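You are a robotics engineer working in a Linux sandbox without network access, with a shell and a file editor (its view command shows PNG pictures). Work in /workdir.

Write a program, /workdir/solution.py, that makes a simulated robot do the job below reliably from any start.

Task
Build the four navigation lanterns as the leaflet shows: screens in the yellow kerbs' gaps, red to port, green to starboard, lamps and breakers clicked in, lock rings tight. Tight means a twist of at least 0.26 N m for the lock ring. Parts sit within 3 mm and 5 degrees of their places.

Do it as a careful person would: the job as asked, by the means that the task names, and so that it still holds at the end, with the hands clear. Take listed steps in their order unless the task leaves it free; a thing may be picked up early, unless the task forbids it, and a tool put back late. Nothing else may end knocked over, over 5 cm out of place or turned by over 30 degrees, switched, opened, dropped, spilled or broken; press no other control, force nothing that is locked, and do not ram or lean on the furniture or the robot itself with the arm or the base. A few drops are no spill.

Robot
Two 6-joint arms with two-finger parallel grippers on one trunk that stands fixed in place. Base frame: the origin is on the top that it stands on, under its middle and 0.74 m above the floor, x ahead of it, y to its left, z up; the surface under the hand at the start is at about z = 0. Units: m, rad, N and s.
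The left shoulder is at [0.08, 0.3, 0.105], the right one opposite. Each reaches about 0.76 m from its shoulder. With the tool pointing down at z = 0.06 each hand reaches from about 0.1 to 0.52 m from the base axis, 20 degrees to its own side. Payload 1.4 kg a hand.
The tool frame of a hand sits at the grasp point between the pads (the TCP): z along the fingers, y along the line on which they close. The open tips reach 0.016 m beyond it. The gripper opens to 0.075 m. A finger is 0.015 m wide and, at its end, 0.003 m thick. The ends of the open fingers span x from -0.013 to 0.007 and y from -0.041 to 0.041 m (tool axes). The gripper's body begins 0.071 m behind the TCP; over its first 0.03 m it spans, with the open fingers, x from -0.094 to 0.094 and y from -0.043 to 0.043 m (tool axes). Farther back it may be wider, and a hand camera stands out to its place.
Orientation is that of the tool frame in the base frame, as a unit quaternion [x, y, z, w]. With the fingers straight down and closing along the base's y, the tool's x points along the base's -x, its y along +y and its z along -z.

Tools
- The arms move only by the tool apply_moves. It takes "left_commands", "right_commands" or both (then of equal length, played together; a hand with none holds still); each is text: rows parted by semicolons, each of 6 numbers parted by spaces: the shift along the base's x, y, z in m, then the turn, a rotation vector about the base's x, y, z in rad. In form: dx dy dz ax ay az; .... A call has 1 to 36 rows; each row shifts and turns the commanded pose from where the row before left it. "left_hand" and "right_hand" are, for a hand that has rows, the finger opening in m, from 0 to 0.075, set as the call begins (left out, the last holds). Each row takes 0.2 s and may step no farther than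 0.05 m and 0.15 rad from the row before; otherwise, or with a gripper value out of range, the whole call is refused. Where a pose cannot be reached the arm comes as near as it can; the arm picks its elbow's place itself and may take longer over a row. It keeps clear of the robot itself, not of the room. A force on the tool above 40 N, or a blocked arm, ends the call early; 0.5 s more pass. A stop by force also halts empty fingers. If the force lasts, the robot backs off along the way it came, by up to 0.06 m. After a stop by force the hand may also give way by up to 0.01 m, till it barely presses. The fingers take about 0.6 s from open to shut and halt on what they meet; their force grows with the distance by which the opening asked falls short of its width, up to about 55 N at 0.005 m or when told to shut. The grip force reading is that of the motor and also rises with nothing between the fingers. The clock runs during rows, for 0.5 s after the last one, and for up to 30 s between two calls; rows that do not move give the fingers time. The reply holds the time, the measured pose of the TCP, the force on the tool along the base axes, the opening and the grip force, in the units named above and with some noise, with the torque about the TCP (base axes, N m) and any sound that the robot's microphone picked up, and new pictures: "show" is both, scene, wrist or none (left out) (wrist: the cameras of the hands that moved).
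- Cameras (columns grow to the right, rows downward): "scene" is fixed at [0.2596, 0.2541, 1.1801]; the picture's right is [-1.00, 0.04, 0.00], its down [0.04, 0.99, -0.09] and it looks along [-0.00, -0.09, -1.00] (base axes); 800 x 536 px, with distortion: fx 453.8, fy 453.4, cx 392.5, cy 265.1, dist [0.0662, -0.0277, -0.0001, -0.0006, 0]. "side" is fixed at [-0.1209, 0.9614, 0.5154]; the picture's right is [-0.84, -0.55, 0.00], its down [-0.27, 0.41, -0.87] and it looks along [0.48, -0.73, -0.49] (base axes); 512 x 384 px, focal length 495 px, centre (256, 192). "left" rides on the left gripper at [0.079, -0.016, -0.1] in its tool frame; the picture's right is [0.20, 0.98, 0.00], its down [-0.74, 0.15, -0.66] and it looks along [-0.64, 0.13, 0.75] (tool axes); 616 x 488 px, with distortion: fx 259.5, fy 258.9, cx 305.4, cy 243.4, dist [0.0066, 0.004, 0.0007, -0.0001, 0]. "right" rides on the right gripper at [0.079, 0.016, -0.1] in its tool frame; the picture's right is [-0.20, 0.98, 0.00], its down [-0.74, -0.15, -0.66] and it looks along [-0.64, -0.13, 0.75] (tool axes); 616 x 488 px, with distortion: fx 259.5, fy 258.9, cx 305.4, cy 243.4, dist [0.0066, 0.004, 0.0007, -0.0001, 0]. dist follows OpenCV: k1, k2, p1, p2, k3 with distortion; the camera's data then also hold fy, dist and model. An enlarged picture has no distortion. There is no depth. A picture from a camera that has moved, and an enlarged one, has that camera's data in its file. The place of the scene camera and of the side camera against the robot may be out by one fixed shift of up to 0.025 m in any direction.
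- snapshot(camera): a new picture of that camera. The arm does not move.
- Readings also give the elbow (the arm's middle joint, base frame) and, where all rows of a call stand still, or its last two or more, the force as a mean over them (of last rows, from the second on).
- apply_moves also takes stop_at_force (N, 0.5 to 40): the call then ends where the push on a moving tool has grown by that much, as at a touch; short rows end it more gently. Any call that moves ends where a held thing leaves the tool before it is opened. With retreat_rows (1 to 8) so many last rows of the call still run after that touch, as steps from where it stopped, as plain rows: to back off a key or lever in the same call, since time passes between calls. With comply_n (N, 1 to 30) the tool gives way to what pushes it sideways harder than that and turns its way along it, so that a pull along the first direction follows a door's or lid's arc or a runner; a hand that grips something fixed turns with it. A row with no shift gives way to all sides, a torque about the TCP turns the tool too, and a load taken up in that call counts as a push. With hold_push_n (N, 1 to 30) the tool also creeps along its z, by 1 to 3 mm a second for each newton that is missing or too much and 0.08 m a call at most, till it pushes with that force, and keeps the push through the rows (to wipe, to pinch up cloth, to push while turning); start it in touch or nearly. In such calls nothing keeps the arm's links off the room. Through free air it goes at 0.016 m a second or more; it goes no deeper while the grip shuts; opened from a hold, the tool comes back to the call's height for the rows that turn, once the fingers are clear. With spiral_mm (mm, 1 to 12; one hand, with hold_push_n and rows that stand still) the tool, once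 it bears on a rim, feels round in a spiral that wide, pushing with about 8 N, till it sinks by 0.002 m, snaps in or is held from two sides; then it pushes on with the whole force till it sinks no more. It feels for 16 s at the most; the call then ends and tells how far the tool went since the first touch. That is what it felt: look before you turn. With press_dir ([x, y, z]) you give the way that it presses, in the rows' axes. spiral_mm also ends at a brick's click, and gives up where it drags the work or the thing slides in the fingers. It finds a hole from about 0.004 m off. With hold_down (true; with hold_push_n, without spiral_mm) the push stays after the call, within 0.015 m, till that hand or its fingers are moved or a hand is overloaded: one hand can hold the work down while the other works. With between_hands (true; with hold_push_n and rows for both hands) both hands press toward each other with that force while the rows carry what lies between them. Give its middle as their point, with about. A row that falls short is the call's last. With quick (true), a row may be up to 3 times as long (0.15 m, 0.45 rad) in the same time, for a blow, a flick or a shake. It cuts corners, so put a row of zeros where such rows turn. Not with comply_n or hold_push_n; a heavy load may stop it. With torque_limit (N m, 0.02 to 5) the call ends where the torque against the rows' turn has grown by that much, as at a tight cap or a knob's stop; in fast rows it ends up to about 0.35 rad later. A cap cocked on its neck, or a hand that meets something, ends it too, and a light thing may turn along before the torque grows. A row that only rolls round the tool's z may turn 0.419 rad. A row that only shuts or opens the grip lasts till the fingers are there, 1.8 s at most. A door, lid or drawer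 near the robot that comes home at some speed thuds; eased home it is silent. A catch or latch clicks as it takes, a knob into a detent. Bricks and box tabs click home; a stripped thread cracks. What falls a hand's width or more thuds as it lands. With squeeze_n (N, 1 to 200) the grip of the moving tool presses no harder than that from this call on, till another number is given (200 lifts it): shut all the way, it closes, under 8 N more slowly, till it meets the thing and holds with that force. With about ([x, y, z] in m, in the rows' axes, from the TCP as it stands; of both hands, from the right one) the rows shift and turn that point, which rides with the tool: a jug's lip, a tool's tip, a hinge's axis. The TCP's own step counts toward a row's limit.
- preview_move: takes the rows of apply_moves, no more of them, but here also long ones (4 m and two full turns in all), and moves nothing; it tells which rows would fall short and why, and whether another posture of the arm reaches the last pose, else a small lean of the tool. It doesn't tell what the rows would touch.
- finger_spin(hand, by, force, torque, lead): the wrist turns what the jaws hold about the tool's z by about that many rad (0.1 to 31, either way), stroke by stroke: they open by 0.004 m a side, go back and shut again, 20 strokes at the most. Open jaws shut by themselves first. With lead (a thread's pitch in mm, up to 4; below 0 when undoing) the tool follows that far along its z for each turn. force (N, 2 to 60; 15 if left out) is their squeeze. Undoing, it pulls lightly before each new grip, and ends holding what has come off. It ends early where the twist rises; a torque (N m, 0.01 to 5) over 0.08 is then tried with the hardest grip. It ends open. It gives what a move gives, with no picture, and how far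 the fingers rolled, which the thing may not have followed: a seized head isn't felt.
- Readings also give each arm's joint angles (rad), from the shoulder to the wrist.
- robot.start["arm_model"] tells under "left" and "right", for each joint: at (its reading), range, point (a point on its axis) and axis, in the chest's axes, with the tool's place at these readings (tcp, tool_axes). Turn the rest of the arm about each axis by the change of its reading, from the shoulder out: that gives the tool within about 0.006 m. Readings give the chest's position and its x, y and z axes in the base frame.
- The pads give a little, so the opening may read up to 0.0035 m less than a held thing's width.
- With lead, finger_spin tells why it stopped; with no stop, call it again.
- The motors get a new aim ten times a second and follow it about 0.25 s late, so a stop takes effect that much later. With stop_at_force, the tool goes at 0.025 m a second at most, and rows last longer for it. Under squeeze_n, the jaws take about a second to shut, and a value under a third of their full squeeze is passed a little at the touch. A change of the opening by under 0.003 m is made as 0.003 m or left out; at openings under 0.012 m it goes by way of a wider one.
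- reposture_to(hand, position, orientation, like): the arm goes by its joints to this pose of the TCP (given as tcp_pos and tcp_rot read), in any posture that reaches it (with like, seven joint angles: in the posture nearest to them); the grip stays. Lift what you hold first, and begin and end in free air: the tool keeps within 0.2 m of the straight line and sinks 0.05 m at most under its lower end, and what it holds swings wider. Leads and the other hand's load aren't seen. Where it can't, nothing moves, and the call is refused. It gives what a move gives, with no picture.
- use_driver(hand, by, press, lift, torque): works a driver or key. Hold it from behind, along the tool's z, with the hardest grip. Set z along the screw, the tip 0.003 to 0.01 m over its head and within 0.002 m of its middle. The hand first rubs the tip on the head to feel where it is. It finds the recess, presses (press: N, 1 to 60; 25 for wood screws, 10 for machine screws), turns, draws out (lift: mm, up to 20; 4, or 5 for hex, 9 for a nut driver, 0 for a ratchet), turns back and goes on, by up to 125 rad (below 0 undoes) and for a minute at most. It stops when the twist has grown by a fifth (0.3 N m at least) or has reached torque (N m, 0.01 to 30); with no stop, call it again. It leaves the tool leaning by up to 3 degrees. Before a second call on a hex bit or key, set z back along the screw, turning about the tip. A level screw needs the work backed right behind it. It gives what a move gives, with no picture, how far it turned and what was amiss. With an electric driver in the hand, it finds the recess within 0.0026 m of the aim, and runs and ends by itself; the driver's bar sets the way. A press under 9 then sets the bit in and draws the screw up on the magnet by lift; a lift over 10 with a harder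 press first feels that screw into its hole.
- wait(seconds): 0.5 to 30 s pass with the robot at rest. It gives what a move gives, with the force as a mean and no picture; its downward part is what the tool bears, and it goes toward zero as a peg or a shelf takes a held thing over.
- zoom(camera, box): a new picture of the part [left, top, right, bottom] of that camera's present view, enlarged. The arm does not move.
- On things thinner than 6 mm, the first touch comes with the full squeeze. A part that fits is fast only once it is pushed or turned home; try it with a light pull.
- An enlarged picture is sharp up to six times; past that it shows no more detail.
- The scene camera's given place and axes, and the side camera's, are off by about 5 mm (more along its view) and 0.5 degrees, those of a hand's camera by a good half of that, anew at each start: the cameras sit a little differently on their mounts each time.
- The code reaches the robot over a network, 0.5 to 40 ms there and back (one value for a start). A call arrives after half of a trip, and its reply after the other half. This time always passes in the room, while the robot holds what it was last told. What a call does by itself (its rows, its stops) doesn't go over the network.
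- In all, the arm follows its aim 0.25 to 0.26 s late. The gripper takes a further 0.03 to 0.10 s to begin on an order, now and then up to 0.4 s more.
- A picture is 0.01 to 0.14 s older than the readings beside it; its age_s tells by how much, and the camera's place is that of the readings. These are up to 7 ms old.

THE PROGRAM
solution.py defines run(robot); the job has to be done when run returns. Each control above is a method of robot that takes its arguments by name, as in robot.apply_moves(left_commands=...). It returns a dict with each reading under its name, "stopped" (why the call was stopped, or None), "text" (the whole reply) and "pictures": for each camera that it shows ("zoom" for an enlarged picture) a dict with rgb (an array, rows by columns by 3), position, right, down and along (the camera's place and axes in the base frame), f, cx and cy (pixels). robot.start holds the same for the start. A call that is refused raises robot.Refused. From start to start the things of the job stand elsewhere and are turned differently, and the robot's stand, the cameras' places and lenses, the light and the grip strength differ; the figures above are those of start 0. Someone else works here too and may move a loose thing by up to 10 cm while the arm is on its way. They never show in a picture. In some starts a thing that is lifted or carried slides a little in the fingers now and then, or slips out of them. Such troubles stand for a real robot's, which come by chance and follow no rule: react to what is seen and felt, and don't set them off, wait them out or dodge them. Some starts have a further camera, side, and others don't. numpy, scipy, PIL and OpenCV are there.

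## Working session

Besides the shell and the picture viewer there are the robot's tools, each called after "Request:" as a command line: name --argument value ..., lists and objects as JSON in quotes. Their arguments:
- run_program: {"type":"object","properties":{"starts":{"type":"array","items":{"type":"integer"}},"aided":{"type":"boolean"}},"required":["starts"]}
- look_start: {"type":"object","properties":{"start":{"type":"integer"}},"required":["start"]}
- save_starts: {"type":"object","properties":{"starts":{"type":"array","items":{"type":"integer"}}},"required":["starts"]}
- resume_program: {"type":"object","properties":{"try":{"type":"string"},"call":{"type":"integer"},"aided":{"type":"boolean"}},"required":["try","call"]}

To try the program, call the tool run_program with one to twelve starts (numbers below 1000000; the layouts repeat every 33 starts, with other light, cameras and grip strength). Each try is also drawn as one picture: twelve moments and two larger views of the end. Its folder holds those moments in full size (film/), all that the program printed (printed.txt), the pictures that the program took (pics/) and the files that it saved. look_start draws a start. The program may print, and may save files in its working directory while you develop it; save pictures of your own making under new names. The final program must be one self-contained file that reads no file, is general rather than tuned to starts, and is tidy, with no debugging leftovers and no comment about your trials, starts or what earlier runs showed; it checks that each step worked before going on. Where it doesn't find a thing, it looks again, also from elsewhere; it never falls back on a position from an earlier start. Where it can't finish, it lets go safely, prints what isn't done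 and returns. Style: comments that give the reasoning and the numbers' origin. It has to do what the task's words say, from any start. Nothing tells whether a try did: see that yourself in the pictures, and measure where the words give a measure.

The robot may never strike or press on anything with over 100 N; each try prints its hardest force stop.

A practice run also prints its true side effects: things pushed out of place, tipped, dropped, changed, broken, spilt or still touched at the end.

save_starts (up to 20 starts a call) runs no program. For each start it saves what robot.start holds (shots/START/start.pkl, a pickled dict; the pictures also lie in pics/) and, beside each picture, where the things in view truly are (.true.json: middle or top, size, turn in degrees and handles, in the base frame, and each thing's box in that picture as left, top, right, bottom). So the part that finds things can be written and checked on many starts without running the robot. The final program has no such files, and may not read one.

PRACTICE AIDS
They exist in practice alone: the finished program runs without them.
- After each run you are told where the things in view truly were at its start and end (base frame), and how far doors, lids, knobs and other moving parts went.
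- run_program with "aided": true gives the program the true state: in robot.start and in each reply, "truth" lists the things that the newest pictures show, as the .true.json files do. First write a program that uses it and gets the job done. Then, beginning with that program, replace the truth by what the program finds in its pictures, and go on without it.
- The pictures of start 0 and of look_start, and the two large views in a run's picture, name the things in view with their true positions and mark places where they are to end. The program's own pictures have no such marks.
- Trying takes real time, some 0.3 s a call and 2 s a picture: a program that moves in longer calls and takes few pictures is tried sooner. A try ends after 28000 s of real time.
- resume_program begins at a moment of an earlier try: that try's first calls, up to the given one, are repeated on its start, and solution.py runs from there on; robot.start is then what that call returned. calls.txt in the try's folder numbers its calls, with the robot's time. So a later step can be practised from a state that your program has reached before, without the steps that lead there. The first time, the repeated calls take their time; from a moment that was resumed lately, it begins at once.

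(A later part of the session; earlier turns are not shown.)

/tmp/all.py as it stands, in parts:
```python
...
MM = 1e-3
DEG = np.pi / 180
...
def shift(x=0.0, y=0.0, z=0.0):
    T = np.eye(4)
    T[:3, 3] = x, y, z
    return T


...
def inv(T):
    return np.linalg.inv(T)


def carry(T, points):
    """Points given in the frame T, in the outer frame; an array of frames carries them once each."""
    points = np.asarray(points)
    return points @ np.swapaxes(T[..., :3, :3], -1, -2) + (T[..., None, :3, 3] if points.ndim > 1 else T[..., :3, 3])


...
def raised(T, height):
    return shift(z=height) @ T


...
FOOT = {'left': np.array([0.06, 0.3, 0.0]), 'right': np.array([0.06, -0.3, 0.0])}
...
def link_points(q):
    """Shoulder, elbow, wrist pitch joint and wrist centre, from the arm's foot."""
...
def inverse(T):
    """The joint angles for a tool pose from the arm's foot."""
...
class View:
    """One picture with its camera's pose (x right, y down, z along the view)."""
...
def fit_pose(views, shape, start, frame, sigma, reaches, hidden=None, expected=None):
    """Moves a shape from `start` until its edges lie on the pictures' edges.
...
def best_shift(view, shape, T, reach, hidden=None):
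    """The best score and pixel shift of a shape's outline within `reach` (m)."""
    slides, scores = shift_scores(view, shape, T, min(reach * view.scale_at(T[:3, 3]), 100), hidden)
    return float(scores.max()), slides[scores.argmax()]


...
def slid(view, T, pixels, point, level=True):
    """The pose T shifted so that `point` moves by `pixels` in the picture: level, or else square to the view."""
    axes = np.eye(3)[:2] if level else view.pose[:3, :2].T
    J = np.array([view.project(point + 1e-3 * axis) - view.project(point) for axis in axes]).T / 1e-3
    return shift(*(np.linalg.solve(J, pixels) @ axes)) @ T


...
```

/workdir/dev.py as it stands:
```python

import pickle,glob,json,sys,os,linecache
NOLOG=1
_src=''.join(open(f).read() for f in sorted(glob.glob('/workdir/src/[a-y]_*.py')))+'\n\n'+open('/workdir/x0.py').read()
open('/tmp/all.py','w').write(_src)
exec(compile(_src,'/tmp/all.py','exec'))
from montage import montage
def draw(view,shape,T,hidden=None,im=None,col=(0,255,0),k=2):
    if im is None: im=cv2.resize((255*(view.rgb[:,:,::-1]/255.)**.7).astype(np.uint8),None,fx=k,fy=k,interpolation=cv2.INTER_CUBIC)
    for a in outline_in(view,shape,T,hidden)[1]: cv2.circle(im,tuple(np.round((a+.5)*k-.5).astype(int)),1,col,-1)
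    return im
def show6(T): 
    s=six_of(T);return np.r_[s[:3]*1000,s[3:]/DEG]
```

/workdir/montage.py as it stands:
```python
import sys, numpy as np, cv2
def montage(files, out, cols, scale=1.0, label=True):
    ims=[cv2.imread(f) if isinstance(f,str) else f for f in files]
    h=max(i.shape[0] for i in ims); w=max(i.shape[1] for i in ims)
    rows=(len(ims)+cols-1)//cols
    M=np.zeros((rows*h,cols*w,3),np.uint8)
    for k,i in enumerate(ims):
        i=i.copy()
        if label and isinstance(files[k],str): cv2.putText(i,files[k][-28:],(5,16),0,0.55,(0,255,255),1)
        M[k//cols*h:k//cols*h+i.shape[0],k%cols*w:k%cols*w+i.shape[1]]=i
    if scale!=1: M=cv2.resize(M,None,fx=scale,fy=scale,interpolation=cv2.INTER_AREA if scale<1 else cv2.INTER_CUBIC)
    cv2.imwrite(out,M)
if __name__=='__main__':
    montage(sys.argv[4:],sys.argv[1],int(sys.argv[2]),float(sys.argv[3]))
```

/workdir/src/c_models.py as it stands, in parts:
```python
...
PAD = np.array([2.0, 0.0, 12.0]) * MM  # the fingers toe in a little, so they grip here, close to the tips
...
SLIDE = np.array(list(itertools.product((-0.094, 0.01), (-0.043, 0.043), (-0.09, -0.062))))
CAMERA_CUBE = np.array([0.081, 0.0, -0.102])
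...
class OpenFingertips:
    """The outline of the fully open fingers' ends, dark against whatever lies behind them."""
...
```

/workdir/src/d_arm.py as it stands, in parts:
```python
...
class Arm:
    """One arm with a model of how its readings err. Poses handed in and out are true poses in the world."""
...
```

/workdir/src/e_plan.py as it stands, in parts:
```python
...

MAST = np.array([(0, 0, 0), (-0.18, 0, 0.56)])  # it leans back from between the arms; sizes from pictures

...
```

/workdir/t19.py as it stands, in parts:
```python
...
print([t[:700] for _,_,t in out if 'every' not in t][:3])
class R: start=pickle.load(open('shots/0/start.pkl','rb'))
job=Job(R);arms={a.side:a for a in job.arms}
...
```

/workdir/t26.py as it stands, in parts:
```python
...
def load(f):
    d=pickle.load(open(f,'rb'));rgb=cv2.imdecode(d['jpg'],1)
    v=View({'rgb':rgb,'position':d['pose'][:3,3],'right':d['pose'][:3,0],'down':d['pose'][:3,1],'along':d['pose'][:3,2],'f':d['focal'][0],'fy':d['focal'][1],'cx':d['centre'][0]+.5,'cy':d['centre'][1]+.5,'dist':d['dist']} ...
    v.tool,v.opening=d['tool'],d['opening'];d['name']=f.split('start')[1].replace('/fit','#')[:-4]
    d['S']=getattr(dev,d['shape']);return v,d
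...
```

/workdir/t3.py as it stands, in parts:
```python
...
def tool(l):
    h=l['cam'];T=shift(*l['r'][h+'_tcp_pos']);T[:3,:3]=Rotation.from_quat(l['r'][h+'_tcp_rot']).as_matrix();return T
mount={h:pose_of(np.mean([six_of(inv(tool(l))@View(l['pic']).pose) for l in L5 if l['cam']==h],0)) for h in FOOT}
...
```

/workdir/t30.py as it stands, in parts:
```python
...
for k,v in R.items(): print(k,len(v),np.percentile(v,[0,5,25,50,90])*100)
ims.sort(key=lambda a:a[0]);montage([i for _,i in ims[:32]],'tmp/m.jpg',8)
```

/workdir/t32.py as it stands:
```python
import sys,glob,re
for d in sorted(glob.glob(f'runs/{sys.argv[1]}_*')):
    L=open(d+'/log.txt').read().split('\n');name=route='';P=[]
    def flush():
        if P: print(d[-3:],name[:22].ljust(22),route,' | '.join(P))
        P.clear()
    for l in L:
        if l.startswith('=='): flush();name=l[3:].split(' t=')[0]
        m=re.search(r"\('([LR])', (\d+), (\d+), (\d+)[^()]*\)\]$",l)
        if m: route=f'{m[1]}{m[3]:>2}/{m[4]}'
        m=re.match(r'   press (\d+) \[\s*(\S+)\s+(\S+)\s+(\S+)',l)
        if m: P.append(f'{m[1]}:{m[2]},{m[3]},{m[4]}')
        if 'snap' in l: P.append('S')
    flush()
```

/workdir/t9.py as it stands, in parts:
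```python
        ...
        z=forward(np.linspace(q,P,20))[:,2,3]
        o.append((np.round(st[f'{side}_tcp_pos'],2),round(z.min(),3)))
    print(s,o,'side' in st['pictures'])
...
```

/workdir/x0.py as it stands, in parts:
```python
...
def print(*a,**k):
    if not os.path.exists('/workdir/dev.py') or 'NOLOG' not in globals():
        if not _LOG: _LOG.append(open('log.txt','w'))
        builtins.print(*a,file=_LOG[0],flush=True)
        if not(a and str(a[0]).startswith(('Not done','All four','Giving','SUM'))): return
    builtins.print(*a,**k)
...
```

```bash
cd /workdir && sed -n 84,112p runs/019_start77/log.txt | cut -c1-190; sed -n 168,175p runs/019_start77/log.txt | cut -c1-190; awk '/^== port lock/{p=1} /^== masthead lock/{p=0} p' runs/019_start77/log.txt | cut -c1-120 | awk 'NR<14 || NR%4==0 || /0\.[3-9][0-9] \[/'
```

```text
   at grip [ 0.1  0.1 -0.1 -0.2 -0.1 -0.1]
   gripped 16.8 of 18.0 26.0
   hold #40 c209 0.96 98 [-0.4  0.3  0.8 -0.3 -0.6 -2.8] 
   set down [ 0.1 -0.5 -1.1  0.1  0.0 -0.1]
   white lamp 1.00 [150.1 530.3  21.0] [('L', 0, 0, 18, 0.0, 7.8, 332, 211)]
   locate #41 c218 0.86 145 [-1.1  0.9 -1.2  0.5 -0.3 -0.2] 
   at grip [ 0.2  0.1  0.3 -0.0 -0.0 -0.1]
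   gripped 16.8 of 18.0 25.8
   hold #42 c225 0.96 95 [-1.2  0.0  0.7  0.1 -0.1  0.0] 
   sight #43 c227 0.88 537 [ 0.3  0.1  0.2 -0.0  0.2 -0.1] 
   over [ 0.1 -0.8 -0.1 -0.1 -0.1  0.1]
   down 8.2 [-0.5  0.1  8.7 -0.1 -0.1 -0.1]
   down -3.0 [ 0.4 -0.2 -0.8 -0.1 -0.3 -0.2]
   sight #44 c235 0.88 491 [ 0.7 -0.3 -0.4 -0.0  0.1 -0.0] 
   hold #45 c236 0.97 72 [ 0.1 -0.0 -0.1  0.0  0.3  0.0] 
   in seat [ 0.1 -0.4 -0.5 -0.1 -0.3  0.0]
   seated #46 c240 0.94 122 [-1.3  0.3  0.4 -0.4 -0.8 -0.0] [0.94, 0.65]
   sight #47 c242 0.87 542 [-0.1  0.3  0.2 -0.0  0.3 -0.1] 
   press 12 [-0.1  0.3  2.4 -0.0 -0.2 -0.2] [-0.2, -0.4, 12.6]
   !! c250 heard: snap
   press 16 [ 0.6 -0.2  1.0  0.1 -0.1 -0.2] [0.6, 0.3, 15.9]
== starboard lamp t=513 cpu=92
gone: ('grey medium screen', array([0.1, 0.5, 0.0]))
   survey #48 c264 scene 20 20 []
   white lamp 0.71 [513.3 525.5   8.8] [('L', 15, 15, 18, 0.0, 9.7, 400, -7), ('R', 45, 45, 18, 0.0, 9.2, 379, -7), ('L', 6, 6, 18, 0.0, 7.1, 333, 121)]
   locate #49 c266 0.88 150 [ -0.5   2.8  -0.7  -0.5   0.2 -11.0] 
   at grip [ 0.3 -0.1  2.0  0.0  0.0 -0.0]
   gripped 16.9 of 18.0 31.5
   hold #50 c274 0.94 106 [-0.6  0.2 -1.2 -0.0  0.4  0.2] 
   hold #71 c401 0.94 83 [ 0.1 -0.0 -0.1  0.0 -0.0 -0.2] 
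   in seat [-0.2 -0.3  0.4  0.1 -0.1  0.1]
   seated #72 c405 0.97 115 [-1.6 -0.1  0.8  0.1 -0.4 -0.1] [0.97, 0.69]
== stern medium screen t=777 cpu=115
stern medium screen: no arm can bring the part there
== starboard wide screen t=777 cpu=115
   black wide screen 0.91 [419.5 567.7  18.0] [('L', 6, 6, 34, 0.0, 8.3, 333, 121)]
   locate #73 c409 0.92 191 [ 0.4  1.2 -0.8 -0.2  0.0 -3.6] 
== port lock ring t=946 cpu=120
   black lock ring 0.91 [430.3 258.7   7.1] [('L', 0, 0, 58, 0.0, 7.3, 331, 391)]
   locate #97 c528 0.8 297 [ 0.8  1.9 -0.1 -0.2  0.5 -0.1] 
   at grip [ 0.7 -0.4  2.3  0.1  0.2 -0.2]
   gripped 56.9 of 58.0 26.3
   hold #98 c536 0.93 286 [-0.7  0.0  0.5 -0.1  0.2  0.0] 
   sight #99 c538 0.75 235 [ 0.1  0.4  0.1  0.0  0.1 -0.3] 
   over [-0.4 -0.3  0.7 -0.1  0.2 -0.1]
   down 37.0 [-0.1 -0.2 37.1  0.1 -0.3 -0.1]
   down -3.0 [ 1.0  1.1 -1.3  0.2 -0.5 -0.0]
   sight #100 c547 0.88 184 [ 1.2  1.4 -0.7 -0.2  0.1  0.2] 
   hold #101 c548 0.82 169 [ 0.6 -0.1 -1.4 -0.2 -1.4 -0.0] 
   in seat [-0.1 -0.1  1.0  0.6 -2.1  0.0]
   sight #103 c554 0.88 153 [-1.0  2.3 -0.2  0.2  0.1  0.1] 
   turn 80 0.15 [ 0.7 -1.6 -3.5 -0.3 -0.2  0.3] [0.3, 0.2, 1.8] 0.0571
   turn 160 0.10 [ 0.7 -0.8 -3.3 -0.2 -0.3  0.4] [-0.8, 0.2, -0.8] 0.0573
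   turn 240 0.12 [ 1.5 -1.3 -3.1 -0.2 -0.2  0.4] [1.7, -1.7, 0.1] 0.0573
   turn 320 0.08 [ 1.5 -1.1 -3.3 -0.2 -0.4  1.1] [3.3, 2.1, 0.7] 0.0571
   turn 368 0.15 [ 0.7 -0.5 -3.1 -0.2  0.1  0.6] [-1.1, -1.4, -0.7] 0.0571
   turn 408 0.40 [ 1.2 -0.4 -3.1 -0.1 -0.6  3.6] [0.8, -1.2, 0.7] 0.0571
   turn 416 0.18 [ 0.5 -0.0 -3.2 -0.2 -0.4  1.1] [-2.2, -2.2, 0.0] 0.0574
   turn 428 0.34 [ 0.6 -0.1 -2.9 -0.5 -0.4  2.8] [4.2, -0.2, 0.6] 0.0574
   turn 432 0.39 [ 0.7 -0.3 -3.1 -0.6 -0.4  3.3] [3.9, -1.5, 0.5] 0.0574
   turn 436 0.41 [ 0.8  0.2 -3.0 -0.4 -0.4  2.7] [2.4, -0.1, 1.8] 0.0574
   turn 440 0.37 [ 1.0 -0.2 -3.3 -0.4 -0.3  3.7] [-4.6, -0.6, 1.1] 0.0574
   turn 444 0.53 [ 0.8 -0.5 -2.7 -0.6 -0.3  3.7] [1.1, -1.2, 0.4] 0.0574
   turn 448 0.14 [ 0.3 -0.7 -2.5 -0.2  0.1  0.9] [-3.2, -2.2, 0.4] 0.0567
   turn 456 0.34 [ 0.5 -0.6 -2.7 -0.4  0.0  2.4] [-1.3, -3.6, -0.2] 0.0567
   turn 464 0.20 [ 0.7 -0.8 -2.6 -0.3 -0.1  2.6] [-0.1, -2.7, 0.3] 0.0567
   turn 468 0.32 [ 0.5 -0.9 -2.4 -0.4 -0.1  3.8] [-0.7, -2.5, 0.4] 0.0567
   turn 472 0.35 [ 0.3 -0.2 -2.5 -0.3 -0.3  3.4] [4.4, -1.8, 1.1] 0.0567
   turn 476 0.80 [ 0.6 -0.7 -2.6 -0.4 -0.4  5.8] [-1.6, -2.5, 0.8] 0.0567
   seated #104 c623 0.8 180 [-0.0 -1.3  2.4 -0.5 -0.1 -0.0] [0.8, 0.79]
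```

```bash
cd /workdir && cat > t35.py <<'E'
import sys,glob,re
for run in sys.argv[1:]:
  for d in sorted(glob.glob(f'runs/{run}_*')):
    out=[];cur=None
    for l in open(d+'/log.txt'):
        if l.startswith('=='):
            cur=dict(first=None,last=None,tw=0,st='',z=None) if 'ring' in l else None
            if cur: out.append(cur)
        if cur is None: continue
        m=re.match(r'   turn (\d+) (\S+) \[\s*(\S+)\s+(\S+)\s+(\S+)',l)
        if m:
            if cur['first'] is None and float(m[2])>.27: cur['first']=m[1]
            cur['last'],cur['tw']=m[1],m[2]
        m=re.match(r'   stroke (\S+) (\w+) (\d+)',l)
        if m: cur['st']=m[2][0]+m[3]
        m=re.match(r'   seated #\d+ c\d+ (\S+) \d+ \[\s*(\S+)\s+(\S+)\s+(\S+)',l)
        if m: cur['z']=m[4]
    print(d[5:],' | '.join(f"{c['st']} {c['first']}-{c['last']} {c['tw']} z{c['z']}" for c in out if c['last']))
E
python t35.py 016 019
```

```text
016_start24 
016_start25 r6 740-756 0.89 z2.3 | r14 740-748 0.62 z2.2 | r14 740-748 0.73 z3.0 | r0 740-752 0.70 z2.1
016_start26 r14 740-740 0.57 z1.5 | r0 740-748 0.64 z2.2 | r14 740-744 0.73 z2.2
016_start27 l14 740-748 0.80 z0.5 | l14 740-740 0.59 z2.2 | r14 740-740 0.64 z1.4
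016_start28 r0 744-760 0.73 z1.9 | r0 740-740 0.78 z2.1 | r0 740-740 0.63 z2.6
016_start29 l14 740-744 0.60 z1.6 | l14 740-752 0.57 z1.5 | r14 740-756 0.88 z2.0 | r14 740-752 0.62 z1.5
016_start30 r14 740-740 0.58 z2.0 | r14 760-768 0.72 z1.8 | r0 740-748 0.58 z2.3
016_start31 
016_start32 l0 740-748 0.68 z2.0 | l14 740-744 0.55 z2.6 | r24 740-740 0.57 z1.6
016_start38 r6 720-728 0.78 z1.9 | r14 724-736 0.64 z1.5 | r0 744-748 0.70 z2.0 | r14 740-740 0.70 z2.7
016_start45 l0 740-740 0.55 z2.4 | r14 740-756 0.56 z1.8 | l14 740-740 0.62 z2.1
016_start49 r0 740-748 0.76 z2.7 | r14 740-748 0.69 z1.6
019_start66 l14 740-740 0.63 z0.4 | l14 740-740 0.74 z0.5 | r14 740-740 0.55 z1.4 | l14 740-740 0.58 z0.6
019_start67 l24 740-748 0.58 z-1.0 | r14 740-740 0.59 z1.3 | r14 740-740 0.63 z1.0 | r0 740-752 0.71 z0.7
019_start68 l6 740-748 0.60 z0.6 | l14 740-748 0.66 z1.2 | l6 740-748 0.66 z0.7
019_start69 
019_start70 r6 740-744 0.55 z0.4 | r14 740-744 0.69 z1.2 | r14 740-748 0.59 z1.5 | r0 740-752 0.67 z0.7
019_start72 l14 744-752 0.60 z0.1 | r14 740-752 0.59 z0.8 | r14 740-748 0.55 z1.1 | r0 740-748 0.56 z0.7
019_start73 l24 740-748 0.60 z-1.7 | r14 740-740 0.65 z0.6 | r14 740-748 0.55 z1.4 | r0 740-748 0.57 z0.8
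019_start74 
019_start75 
019_start76 r6 740-748 0.63 z1.1 | r14 740-744 0.56 z0.7 | r14 740-748 0.66 z0.5 | r0 740-748 0.58 z0.7
019_start77 l0 360-476 0.80 z2.4 | l0 360-424 0.66 z3.0 | l0 224-336 0.89 z2.9
019_start79 
```

View /workdir/runs/019_start77/film.png

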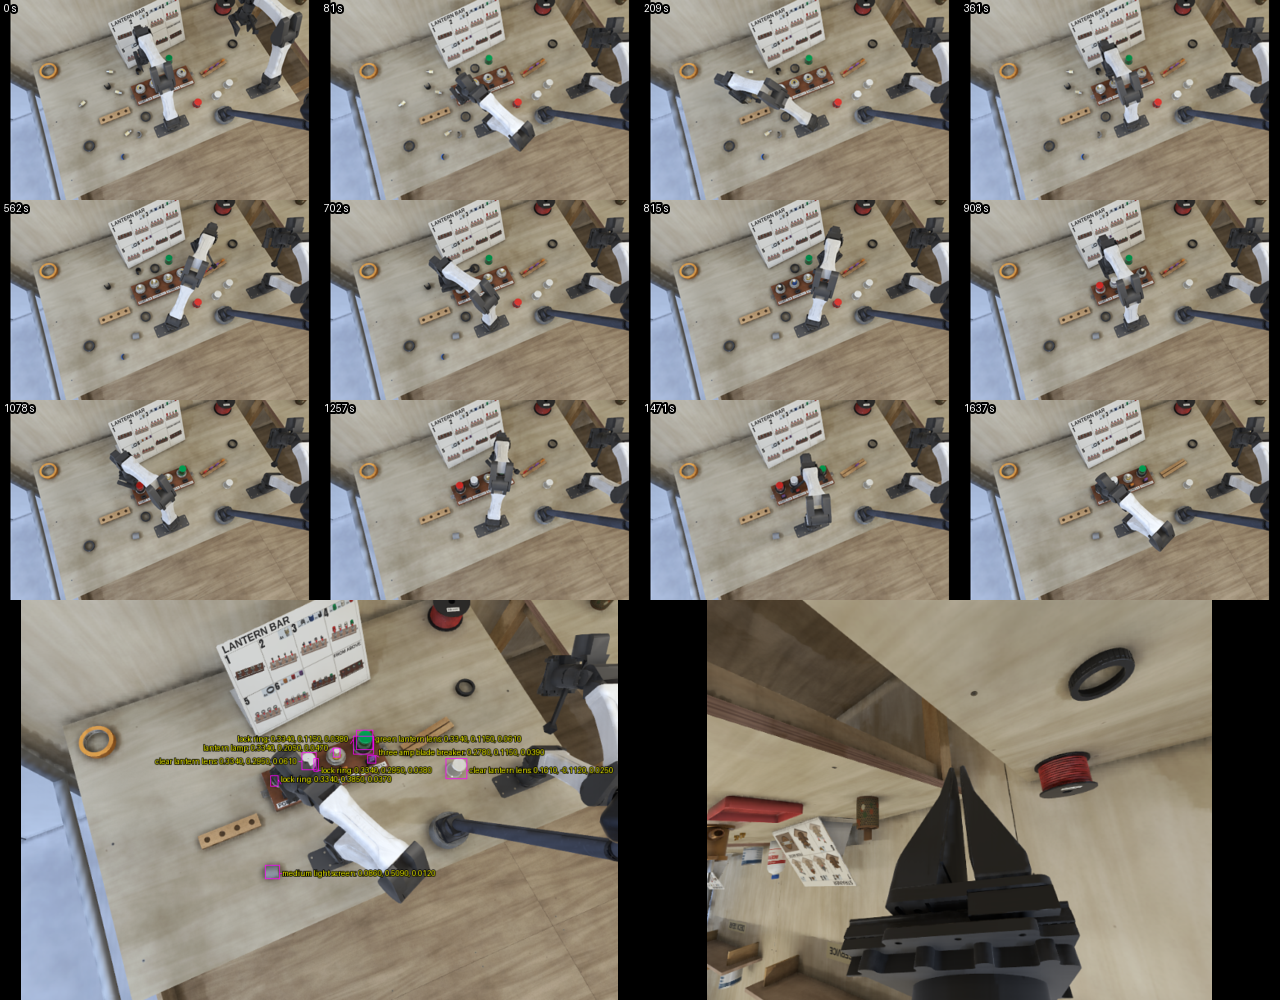

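```bash
cd /workdir && python t32.py 019 | grep lamp | awk '{printf "%s %s%s %s | ",$1,$4,$5,$6} NR%4==0{print ""}' | cut -c1-200; cat > t36.py <<'E'
from dev import *
class R: pass
def pic(f):
    d=json.load(open(f[:-4]+'.json'));d['rgb']=cv2.imread(f)[:,:,::-1].copy();return d
if __name__=='__main__':
  for d in sorted(glob.glob('runs/019_start77'))+['runs/019_start66']:
    print(d,[os.path.basename(f) for f in sorted(glob.glob(d+'/pics/*.png'))[:30]])
    print(json.load(open(sorted(glob.glob(d+'/pics/*_left.json'))[1])))
E
python t36.py; head -22 runs/019_start77/log.txt
```

```text
t66 L0/18 12:-0.0,-0.7,-1.3 | t66 L0/18 12:-0.6,0.2,-2.0 | t66 R6/18 12:-2.1,-2.1,-1.0 | t66 L8/18 12:0.5,-0.6,-3.1 | 
t67 R14/1812:0.4,-0.9,-0.5 | | t67 R6/18 12:-2.9,-1.4,-0.6 | t67 R14/1812:0.1,-0.3,-0.3 | | t67 R0/18 12:0.1,0.1,-0.4 | 
t68 L0/18 12:0.7,0.3,-1.1 | t68 L0/18 12:0.1,-0.2,-0.8 | t68 L0/18 12:-0.4,0.2,-0.5 | t69 L6/18 12:-0.4,1.8,-2.8 | 
t69 R0/18 12:0.2,-0.8,-0.8 | t70 R6/18 12:-0.7,-1.8,-1.3 | t70 R6/18 12:-2.6,-1.8,-1.3 | t70 R0/18 12:-1.4,0.7,-0.8 | 
t70 R0/18 12:-0.3,-0.3,-1.1 | t72 L6/18 12:-0.9,0.1,-3.9 | t72 R0/18 12:-0.2,-0.6,-0.6 | t72 R0/18 12:0.7,-0.1,-0.5 | 
t72 R0/18 12:0.0,0.2,-0.5 | t73 R0/18 12:-0.7,-1.1,-1.2 | t73 R6/18 12:-2.7,-0.9,-1.1 | t73 R6/18 12:-1.9,0.7,-1.0 | 
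t73 R0/18 12:0.4,-0.4,-1.2 | t74 L0/18 12:-0.2,0.5,-0.6 | t75 L0/18 12:-0.7,0.4,-3.0 | t76 R6/18 12:-2.0,-0.8,-1.1 | 
t76 R14/1812:0.0,0.3,-0.7 | | t76 R6/18 12:-2.3,-0.4,-0.7 | t76 R6/18 12:-1.6,-0.2,-0.7 | t77 L0/18 12:-0.7,0.9,2.8 | 
t77 L0/18 12:-0.0,0.3,2.8 | t77 L0/18 12:-0.1,0.3,2.4 | t77 L0/18 S | 
runs/019_start77 ['000_left.png', '000_right.png', '000_scene.png', '000_side.png', '004_scene.png', '005_zoom.png', '006_zoom.png', '009_scene.png', '010_zoom.png', '011_zoom.png', '015_zoom.png', '016_left.png', '020_zoom.png', '021_left.png', '025_left.png', '030_left.png', '034_left.png', '037_left.png', '041_left.png', '045_left.png', '050_left.png', '056_zoom.png', '057_right.png', '062_right.png', '066_right.png', '070_right.png', '074_right.png', '077_right.png', '081_right.png', '084_right.png']
{'position': [0.2994, 0.0828, 0.21], 'right': [-0.8816, 0.3498, -0.3169], 'down': [-0.0905, 0.5335, 0.8409], 'along': [0.4633, 0.7701, -0.4387], 'f': 259.5, 'cx': 305.4, 'cy': 243.4, 'fy': 258.9, 'dist': [0.0066, 0.004, 0.0007, -0.0001, 0], 'model': 'radial', 'age_s': 0.135}
runs/019_start66 ['000_left.png', '000_right.png', '000_scene.png', '000_side.png', '004_scene.png', '005_zoom.png', '006_zoom.png', '012_scene.png', '013_zoom.png', '014_zoom.png', '020_zoom.png', '021_left.png', '025_left.png', '030_left.png', '034_left.png', '037_left.png', '042_left.png', '046_left.png', '049_left.png', '055_zoom.png', '056_right.png', '060_right.png', '064_right.png', '068_right.png', '071_right.png', '075_right.png', '078_right.png', '082_right.png', '086_right.png', '094_scene.png']
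{'position': [0.1909, 0.1907, 0.1685], 'right': [0.8729, 0.4288, -0.2327], 'down': [0.3125, -0.1252, 0.9417], 'along': [0.3747, -0.8947, -0.2433], 'f': 259.5, 'cx': 305.4, 'cy': 243.4, 'fy': 258.9, 'dist': [0.0066, 0.004, 0.0007, -0.0001, 0], 'model': 'radial', 'age_s': 0.049}
bar [332.2 256.7  13.4  -0.0   0.0   0.5] 0.58
bar [332.3 256.7  -0.0  -0.0   0.0   0.5] 0.88
   calib #1 c12 0.89 580 [ 6.3 -6.5 -1.0 -1.3 -2.2  3.9] False
   calib #2 c15 0.92 549 [-1.7 -3.0 -5.7  0.9  1.0  4.2] True
   calib #3 c17 0.94 554 [-9.4 -7.3 -1.8 -4.3 -0.0  2.2] True
   calib #4 c20 0.93 575 [ 3.1  3.0 -0.6  1.1  0.1 -0.3] True
   calib #5 c22 0.94 545 [-3.2 -0.4  0.2  0.0 -0.2 -0.4] True
   calib #6 c24 0.94 695 [ 0.0 -0.0  1.3  0.1  0.1  0.2] True
   calib #7 c26 0.93 455 [ 0.7  1.3 -0.6 -0.1  0.2  0.1] True
   calib #8 c28 0.9 330 [-1.9  2.2 -0.8  0.0  0.1  0.0] True
   calib #9 c31 0.92 852 [ 0.4  0.7 -0.5  0.6  0.1  0.2] True
   calib #10 c35 0.86 728 [ 0.7 -7.1 -3.3  1.3  2.4 -0.2] True
   calib #11 c37 0.86 765 [-2.8  1.8 -2.8  0.7  2.4  0.6] True
   calib #12 c39 0.9 784 [ 0.6 -0.9 -0.5 -0.5  0.5 -0.4] True
   calib #13 c41 0.8 732 [ 0.3 -0.3 -1.0 -0.0 -0.3 -0.0] True
   calib #14 c43 0.92 596 [-2.5  2.0  0.5 -0.1  0.1  0.0] True
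   calib #15 c45 0.87 805 [-1.7 -0.8  0.1  0.1 -0.2 -0.0] True
   calib #16 c47 0.77 748 [-1.0 -0.2  0.1 -0.3  0.0  0.3] True
   calib #17 c49 0.91 502 [ 2.5 -0.9 -0.9 -0.2  0.2  0.0] True
   survey #18 c61 scene 20 20 []
== port lamp t=130 cpu=22
   white lamp 0.78 [375.4 742.0   8.8] [('L', 45, 45, 18, 0.0, 10.3, 329, 591), ('L', 0, 0, 18, 0.0, 7.2, 331, 391)]
```

```bash
cd /workdir && cat > t36.py <<'E'
from dev import *
def pic(f):
    d=json.load(open(f[:-4]+'.json'));d['rgb']=cv2.imread(f)[:,:,::-1].copy();return d
st=pickle.load(open('shots/0/start.pkl','rb'))
def mount(side):
    T=shift(*st[side+'_tcp_pos']);T[:3,:3]=Rotation.from_quat(st[side+'_tcp_rot']).as_matrix()
    return inv(T)@View(st['pictures'][side]).pose
def tipviews(d):
    F=sorted(glob.glob(d+'/pics/*.png'))
    for a,b in zip(F,F[1:]):
        n=int(os.path.basename(a)[:3]);side=b.split('_')[-1][:-4]
        if n<100 and a.endswith('zoom.png') and side in FOOT and int(os.path.basename(b)[:3])==n+1:
            v=View(pic(a),side);v.pose=mount(side);yield side,n,v
if __name__=='__main__':
  ims=[];tips=OpenFingertips()
  for d in sorted(glob.glob('runs/019_*')):
    for side,n,v in tipviews(d):
        _,pixels=best_shift(v,tips,np.eye(4),9*MM)
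        fit=fit_pose([v],tips,slid(v,np.eye(4),pixels,PAD,level=False),Arm.TIPS,[5*MM]*3+[.2*DEG]*3,np.array([3,2,1,.5,.5])*MM,expected=np.eye(4))
        print(d[-2:],side,n,round(fit.support,2),show6(fit.pose)[:3])
        if side=='left' and d[-2:] in('77','72','75','68'):
            im=draw(v,tips,fit.pose,k=1)[150:400];cv2.putText(im,d[-2:],(5,20),0,.7,(0,255,255),2);ims.append(im)
  montage(ims,'tmp/m.jpg',2)
E
python t36.py
```

```text
66 left 20 0.74 [-4.4 -0.5  1.8]
66 right 55 0.79 [-3.7  1.1 -0.3]
67 left 17 0.0 [0.0 0.0 0.0]
67 left 22 0.71 [ 2.8  1.0 -0.1]
67 right 55 0.2 [1.2 1.8 0.3]
67 right 60 0.7 [-1.7 -2.1  1.4]
68 left 15 0.0 [0.0 0.0 0.0]
68 left 20 0.52 [-1.2 -4.1  0.9]
68 right 56 0.79 [-0.3  0.9  3.1]
69 left 21 0.0 [0.0 0.0 0.0]
69 left 26 0.57 [-2.3  0.9  1.2]
69 right 62 0.74 [-2.3 -0.7  2.8]
70 left 20 0.0 [0.0 0.0 0.0]
70 left 24 0.71 [ 0.3  0.9 -0.8]
70 right 57 0.74 [-2.1 -1.9  1.7]
72 left 20 0.0 [0.0 0.0 0.0]
72 left 24 0.72 [-0.0  2.0 -2.1]
72 right 57 0.74 [-3.6 -0.5  2.5]
73 left 17 0.0 [0.0 0.0 0.0]
73 left 22 0.69 [ 1.5  1.8 -0.5]
73 right 56 0.0 [0.0 0.0 0.0]
73 right 61 0.81 [ 1.3  1.1 -4.3]
74 left 20 0.77 [2.2 2.3 0.8]
74 right 55 0.79 [-2.5 -1.5 -0.6]
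75 left 20 0.71 [ 0.8 -1.8 -3.1]
75 right 59 0.8 [-6.6 -2.7  4.1]
76 left 17 0.0 [0.0 0.0 0.0]
76 left 22 0.71 [-2.1 -2.3 -1.2]
76 right 55 0.0 [-1.7 -3.2 -0.5]
76 right 60 0.61 [-4.1 -1.6  1.5]
77 left 15 0.0 [0.0 0.0 0.0]
77 left 20 0.67 [-0.7 -0.1 -3.4]
77 right 56 0.8 [-1.2  0.5  1.6]
79 left 20 0.71 [ 0.2 -0.6  0.3]
79 right 58 0.79 [-3.3  1.7  1.3]
```

View /workdir/tmp/m.jpg

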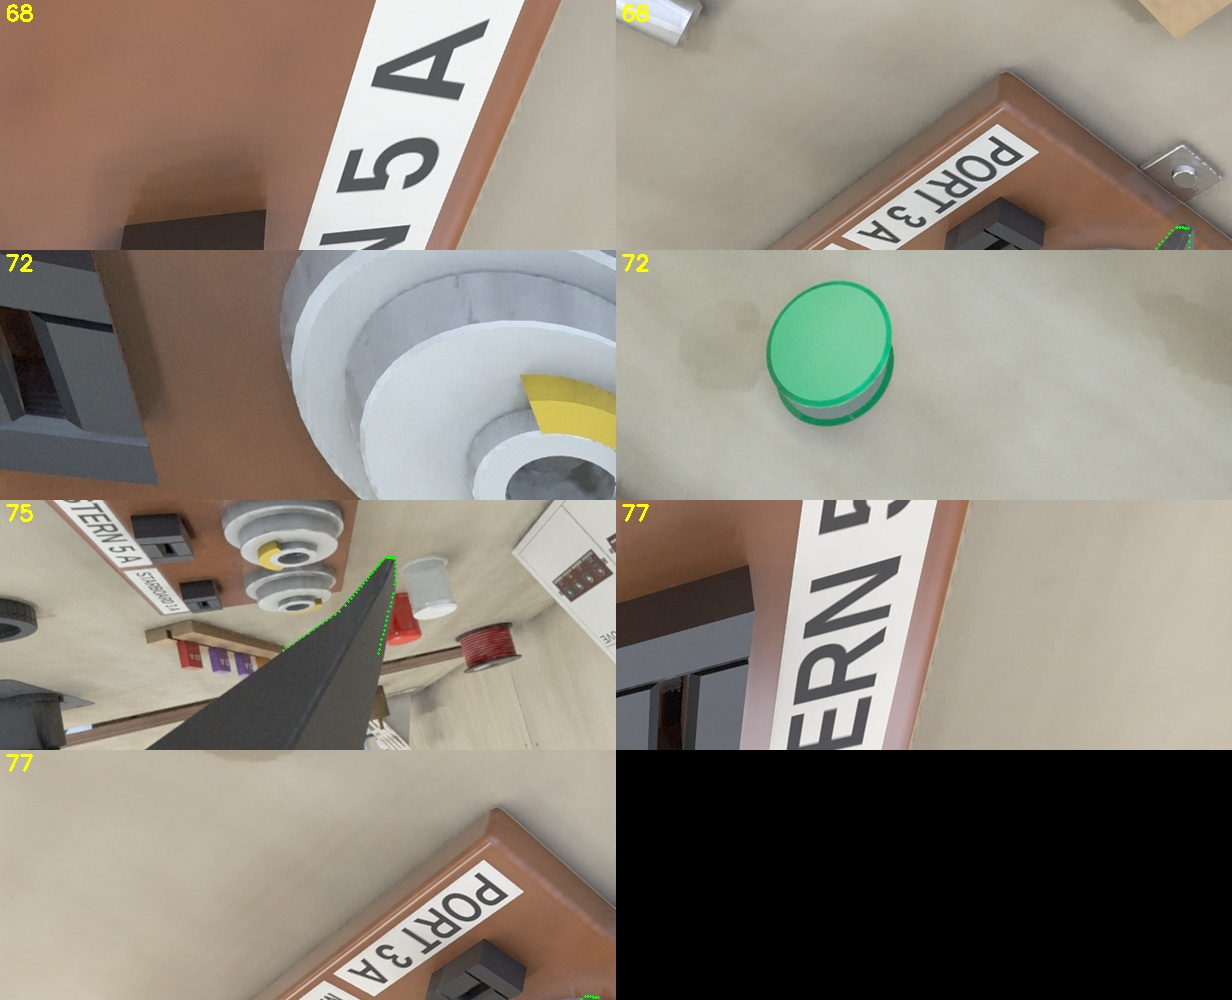

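```bash
cd /workdir && ls runs/019_start68/film; python -c "
import cv2,numpy as np,glob
d='runs/019_start68/'
a=cv2.imread(d+'fit050_locate.jpg');b=cv2.imread(d+'fit051_survey.jpg');print(b.shape)
F=sorted(glob.glob(d+'film/*.png'));c=cv2.imread(F[4]);print(c.shape)
cv2.imwrite('tmp/m.jpg',np.hstack([cv2.resize(i,(int(i.shape[1]*450/i.shape[0]),450)) for i in (a,b[300:900,300:950],c)]))"; grep -n "^27[0-9]\|^26[0-9]" runs/019_start68/calls.txt | tr '\n' ';'
```

```text
00_0s.png
01_80s.png
02_222s.png
03_356s.png
04_538s.png
05_602s.png
06_747s.png
07_940s.png
08_1153s.png
09_1272s.png
10_1484s.png
11_1633s.png
(938, 1400, 3)
(400, 640, 3)
260:260 481.4 s zoom;261:261 483.6 s apply_moves;262:262 485.1 s apply_moves;263:263 486.6 s apply_moves;264:264 487.4 s apply_moves;265:265 488.7 s apply_moves;266:266 490.4 s apply_moves;267:267 490.4 s snapshot;268:268 495.6 s preview_move;269:269 501.5 s apply_moves;270:270 501.5 s zoom;271:271 503.7 s apply_moves;272:272 505.2 s apply_moves;273:273 506.7 s apply_moves;274:274 508.4 s apply_moves;275:275 510.1 s apply_moves;276:276 510.2 s preview_move;277:277 514.9 s apply_moves;278:278 514.9 s zoom;279:279 517.1 s apply_moves;
```

View /workdir/tmp/m.jpg

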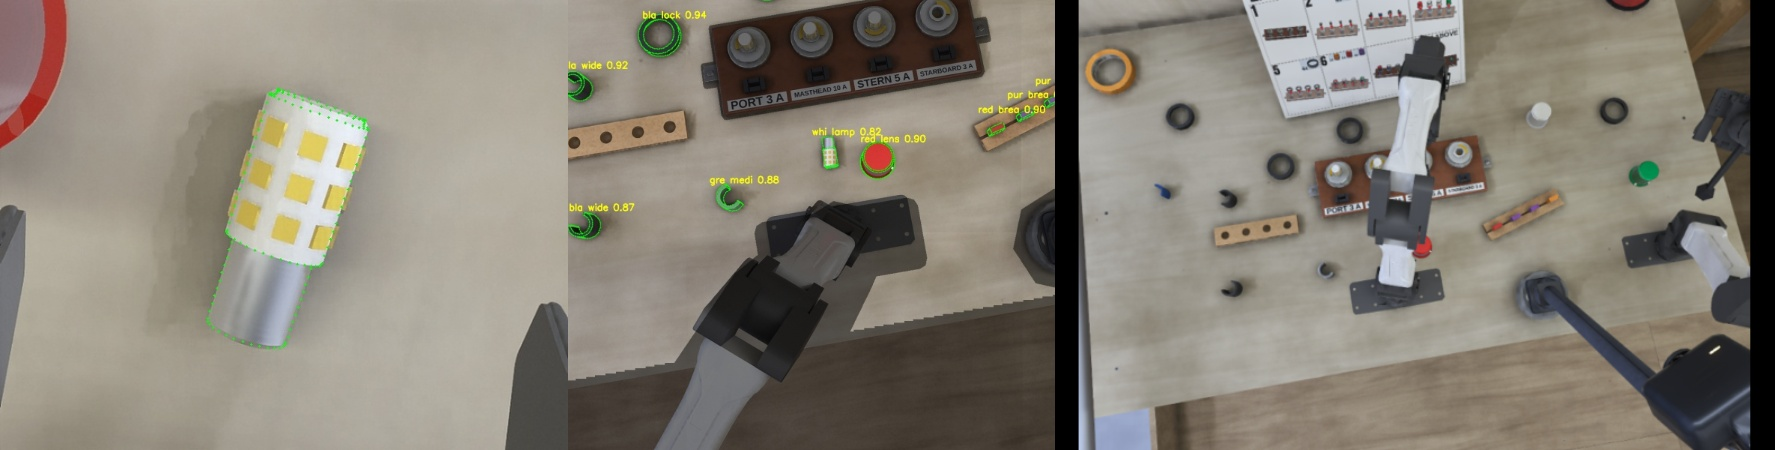

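```bash
cd /workdir && cat t21.py | head -60; cat > t37.py <<'E'
from dev import *
d=pickle.load(open('runs/019_start68/fit050.pkl','rb'));T=raised(d['tool'],-.035+.013)
L=shift(-.06,-.3)@T;q=inverse(L);print(show6(L),q/DEG,link_points(q)*1000,sep='\n')
print('camera',carry(L,CAMERA_CUBE)*1000,'slide',carry(L,SLIDE)*1000)
E
python t37.py; ls start0/pics; cat start0/pics/000_side.json
```

```text
from t17 import *
from common import load_true
KINDS={k.name:k for k,_,_ in SORTS}
def state_job(s):
    run=f'/workdir/runs/013_start{s}'
    if 12<=s<=23 and s!=21:
        job,st=setup(run,s);b=job.bench;S=job.survey;S.leaflet=st['leaflet']
        b.parts=[Part(KINDS[k],c,T,sc) for k,c,T,sc,_ in st['parts']]
        solid=lambda m:cv2.morphologyEx(m.view(np.uint8),cv2.MORPH_OPEN,np.ones((3,3))).view(bool)
        b.clutter=[Clutter(b.bar,solid(st['wooden']),.018)];b.unseen=Clutter(b.bar,~st['seen'],.055)
        if s in(14,15):
            for t in load_true(s):
                if not any(np.linalg.norm(p.middle()-t['centre'])<.03 for p in b.parts): b.parts.append(true_part(t))
    else:
        class R: start=pickle.load(open(f'/workdir/shots/{s}/start.pkl','rb'))
        job=Job(R);b=job.bench;S=job.survey;b.bar=pickle.load(open('/workdir/bars.pkl','rb'))[s];b.bar[2,3]=0
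        v=View(R.start['pictures']['scene']);S.cover_known(v)
        S.leaflet=find_leaflet(v,colour_maps(v,S.area_in(v,(IN_USE[0],BOARD[1],*IN_USE[2:]))&(v.covered==0))['clear'],b.bar)
        b.parts=[true_part(t) for t in load_true(s)];g=level_grid(b.bar,*IN_USE,CELL);b.unseen=Clutter(b.bar,np.zeros(g.shape[:2],bool),.055)
        br=[p for p in b.parts if p.kind is BREAKERS]
        if len(br)==2:
            m=(br[0].middle()+br[1].middle())/2;u=unit(br[0].middle()-br[1].middle());d=g-m
            b.clutter=[Clutter(b.bar,(abs(d@u)<.08)&(abs(d@np.cross(UP,u))<.016),.018)]
    b.fixtures=[Prism(b.bar@shift(WALL_X+.5),.5,1.5,0,-1,2),*(Prism(b.bar@shift(y=k*(SIDE_Y+.5)),1.5,.5,0,-1,2) for k in(-1,1)),Prism(S.leaflet@shift(.1),.104,LEAFLET.y+5*MM,0,-.01,LEAFLET.top+.01)]
    for a in job.arms:
        a.reading=a.aim=forward(a.parked);a.may_swing=lambda g:True
        def swing(goals,a=a,opening=None,**k):
            a.reading=a.aim=forward(goals[-1])
            if opening is not None: a.opening=opening
        a.swing=swing
    return job
def true_part(t):
    n=t['name'];c=t['centre'];T=shift(c[0],c[1])@turn(2,t['yaw']*DEG)
    for key,k,col in(('wide',SCREENS[0],'black'),('narrow',SCREENS[1],'blue'),('medium',SCREENS[2],'grey'),('red l',LENSES,'red'),('green',LENSES,'green'),('clear',LENSES,'clear'),('ring',RINGS,'black'),('lamp',LAMPS,'white'),('three',BREAKERS,'purple'),('ten',BREAKERS,'red'),('five',BREAKERS,'orange')):
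        if key in n: return Part(k,col,T@(k.stands+k.rests)[0])
def simulate(s):
    job=state_job(s);b=job.bench;H=job.hands;out=[];t0=time.process_time()
    for seat in job.seats:
        goal=Place(b.bar@seat.on_bar,seat.rise,True);R={p:H.route(p,goal) for p in b.loose(seat.kind,seat.colour)}
        if not R: continue
        p=min(R,key=lambda p:cost_of(R[p]));r=R[p];c=cost_of(r)-6*len(r);tag=''.join('LRlr'[t.arm+2*(t.grip.doubt>.3)] for t in r);err=''
        if np.isfinite(c):
            for t in r:
                a=job.arms[t.arm]
                try:
                    T=t.takes;H.travel(a,T,LOOK_RISE,opening=.075);b.forget(p)
                    a.held=Hold(p,inv(T)@p.pose,t.grip.width);H.carry_over(a,t.end.pose@p.kind.symmetries,t.end.rise,t.end.on_bar)
                except Trouble as e: err+='!'+str(e)[4:30]+('H' if a.held else '')
                b.forget(p);a.held=None;p.pose=t.end.pose;b.parts.append(p);a.opening=.04
        else: err=f'@{(p.middle()*1000).round()} {goal.costs.min():.0f}'
        p.pose=goal.pose;p.built=True
        if seat.kind is RINGS:
            seat.part=p;seat.arm=job.arms[r[-1].arm];dev.DEBUG=False
            try: st=job.best_stroke(seat);tag+=f'/{st[0].side[0]}{(st[2]-st[3])/DEG:.0f}/'
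            except Trouble: err+='!stroke'
        out.append(f'{seat.kind.name.split()[-1][:2]}:{tag}{c:.0f}{err}')
    print(s,f'{time.process_time()-t0:.0f}s',[round(a.parked[0],1) .item() for a in job.arms],*out,flush=True)
if __name__=='__main__':
    for s in map(int,sys.argv[1:]): simulate(s)
[ 108.5   -0.7   33.2    0.3 -159.9    0.0]
[ -0.1  -1.4 135.0  66.6  -0.1   0.3]
[[ 20.0  -0.0 105.0]
 [ 13.4  -0.0 368.9]
 [232.4  -0.5 243.7]
 [207.0  -0.4 174.2]]
camera [ 67.5  -0.9 156.9] slide [[227.9 -43.3  85.4]
 [218.3 -43.3  59.1]
 [227.6  42.7  85.5]
 [217.9  42.7  59.2]
 [130.2 -43.7 121.2]
 [120.6 -43.7  94.9]
 [129.9  42.3 121.2]
 [120.3  42.3  94.9]]
000_left.json
000_left.png
000_right.json
000_right.png
000_scene.json
000_scene.png
000_side.json
000_side.png
{"position": [-0.1209, 0.9614, 0.5154], "right": [-0.836, -0.5488, 0.0], "down": [-0.2665, 0.4059, -0.8742], "along": [0.4798, -0.7308, -0.4855], "f": 495.3, "cx": 256.0, "cy": 192.0, "age_s": 0.076}
```

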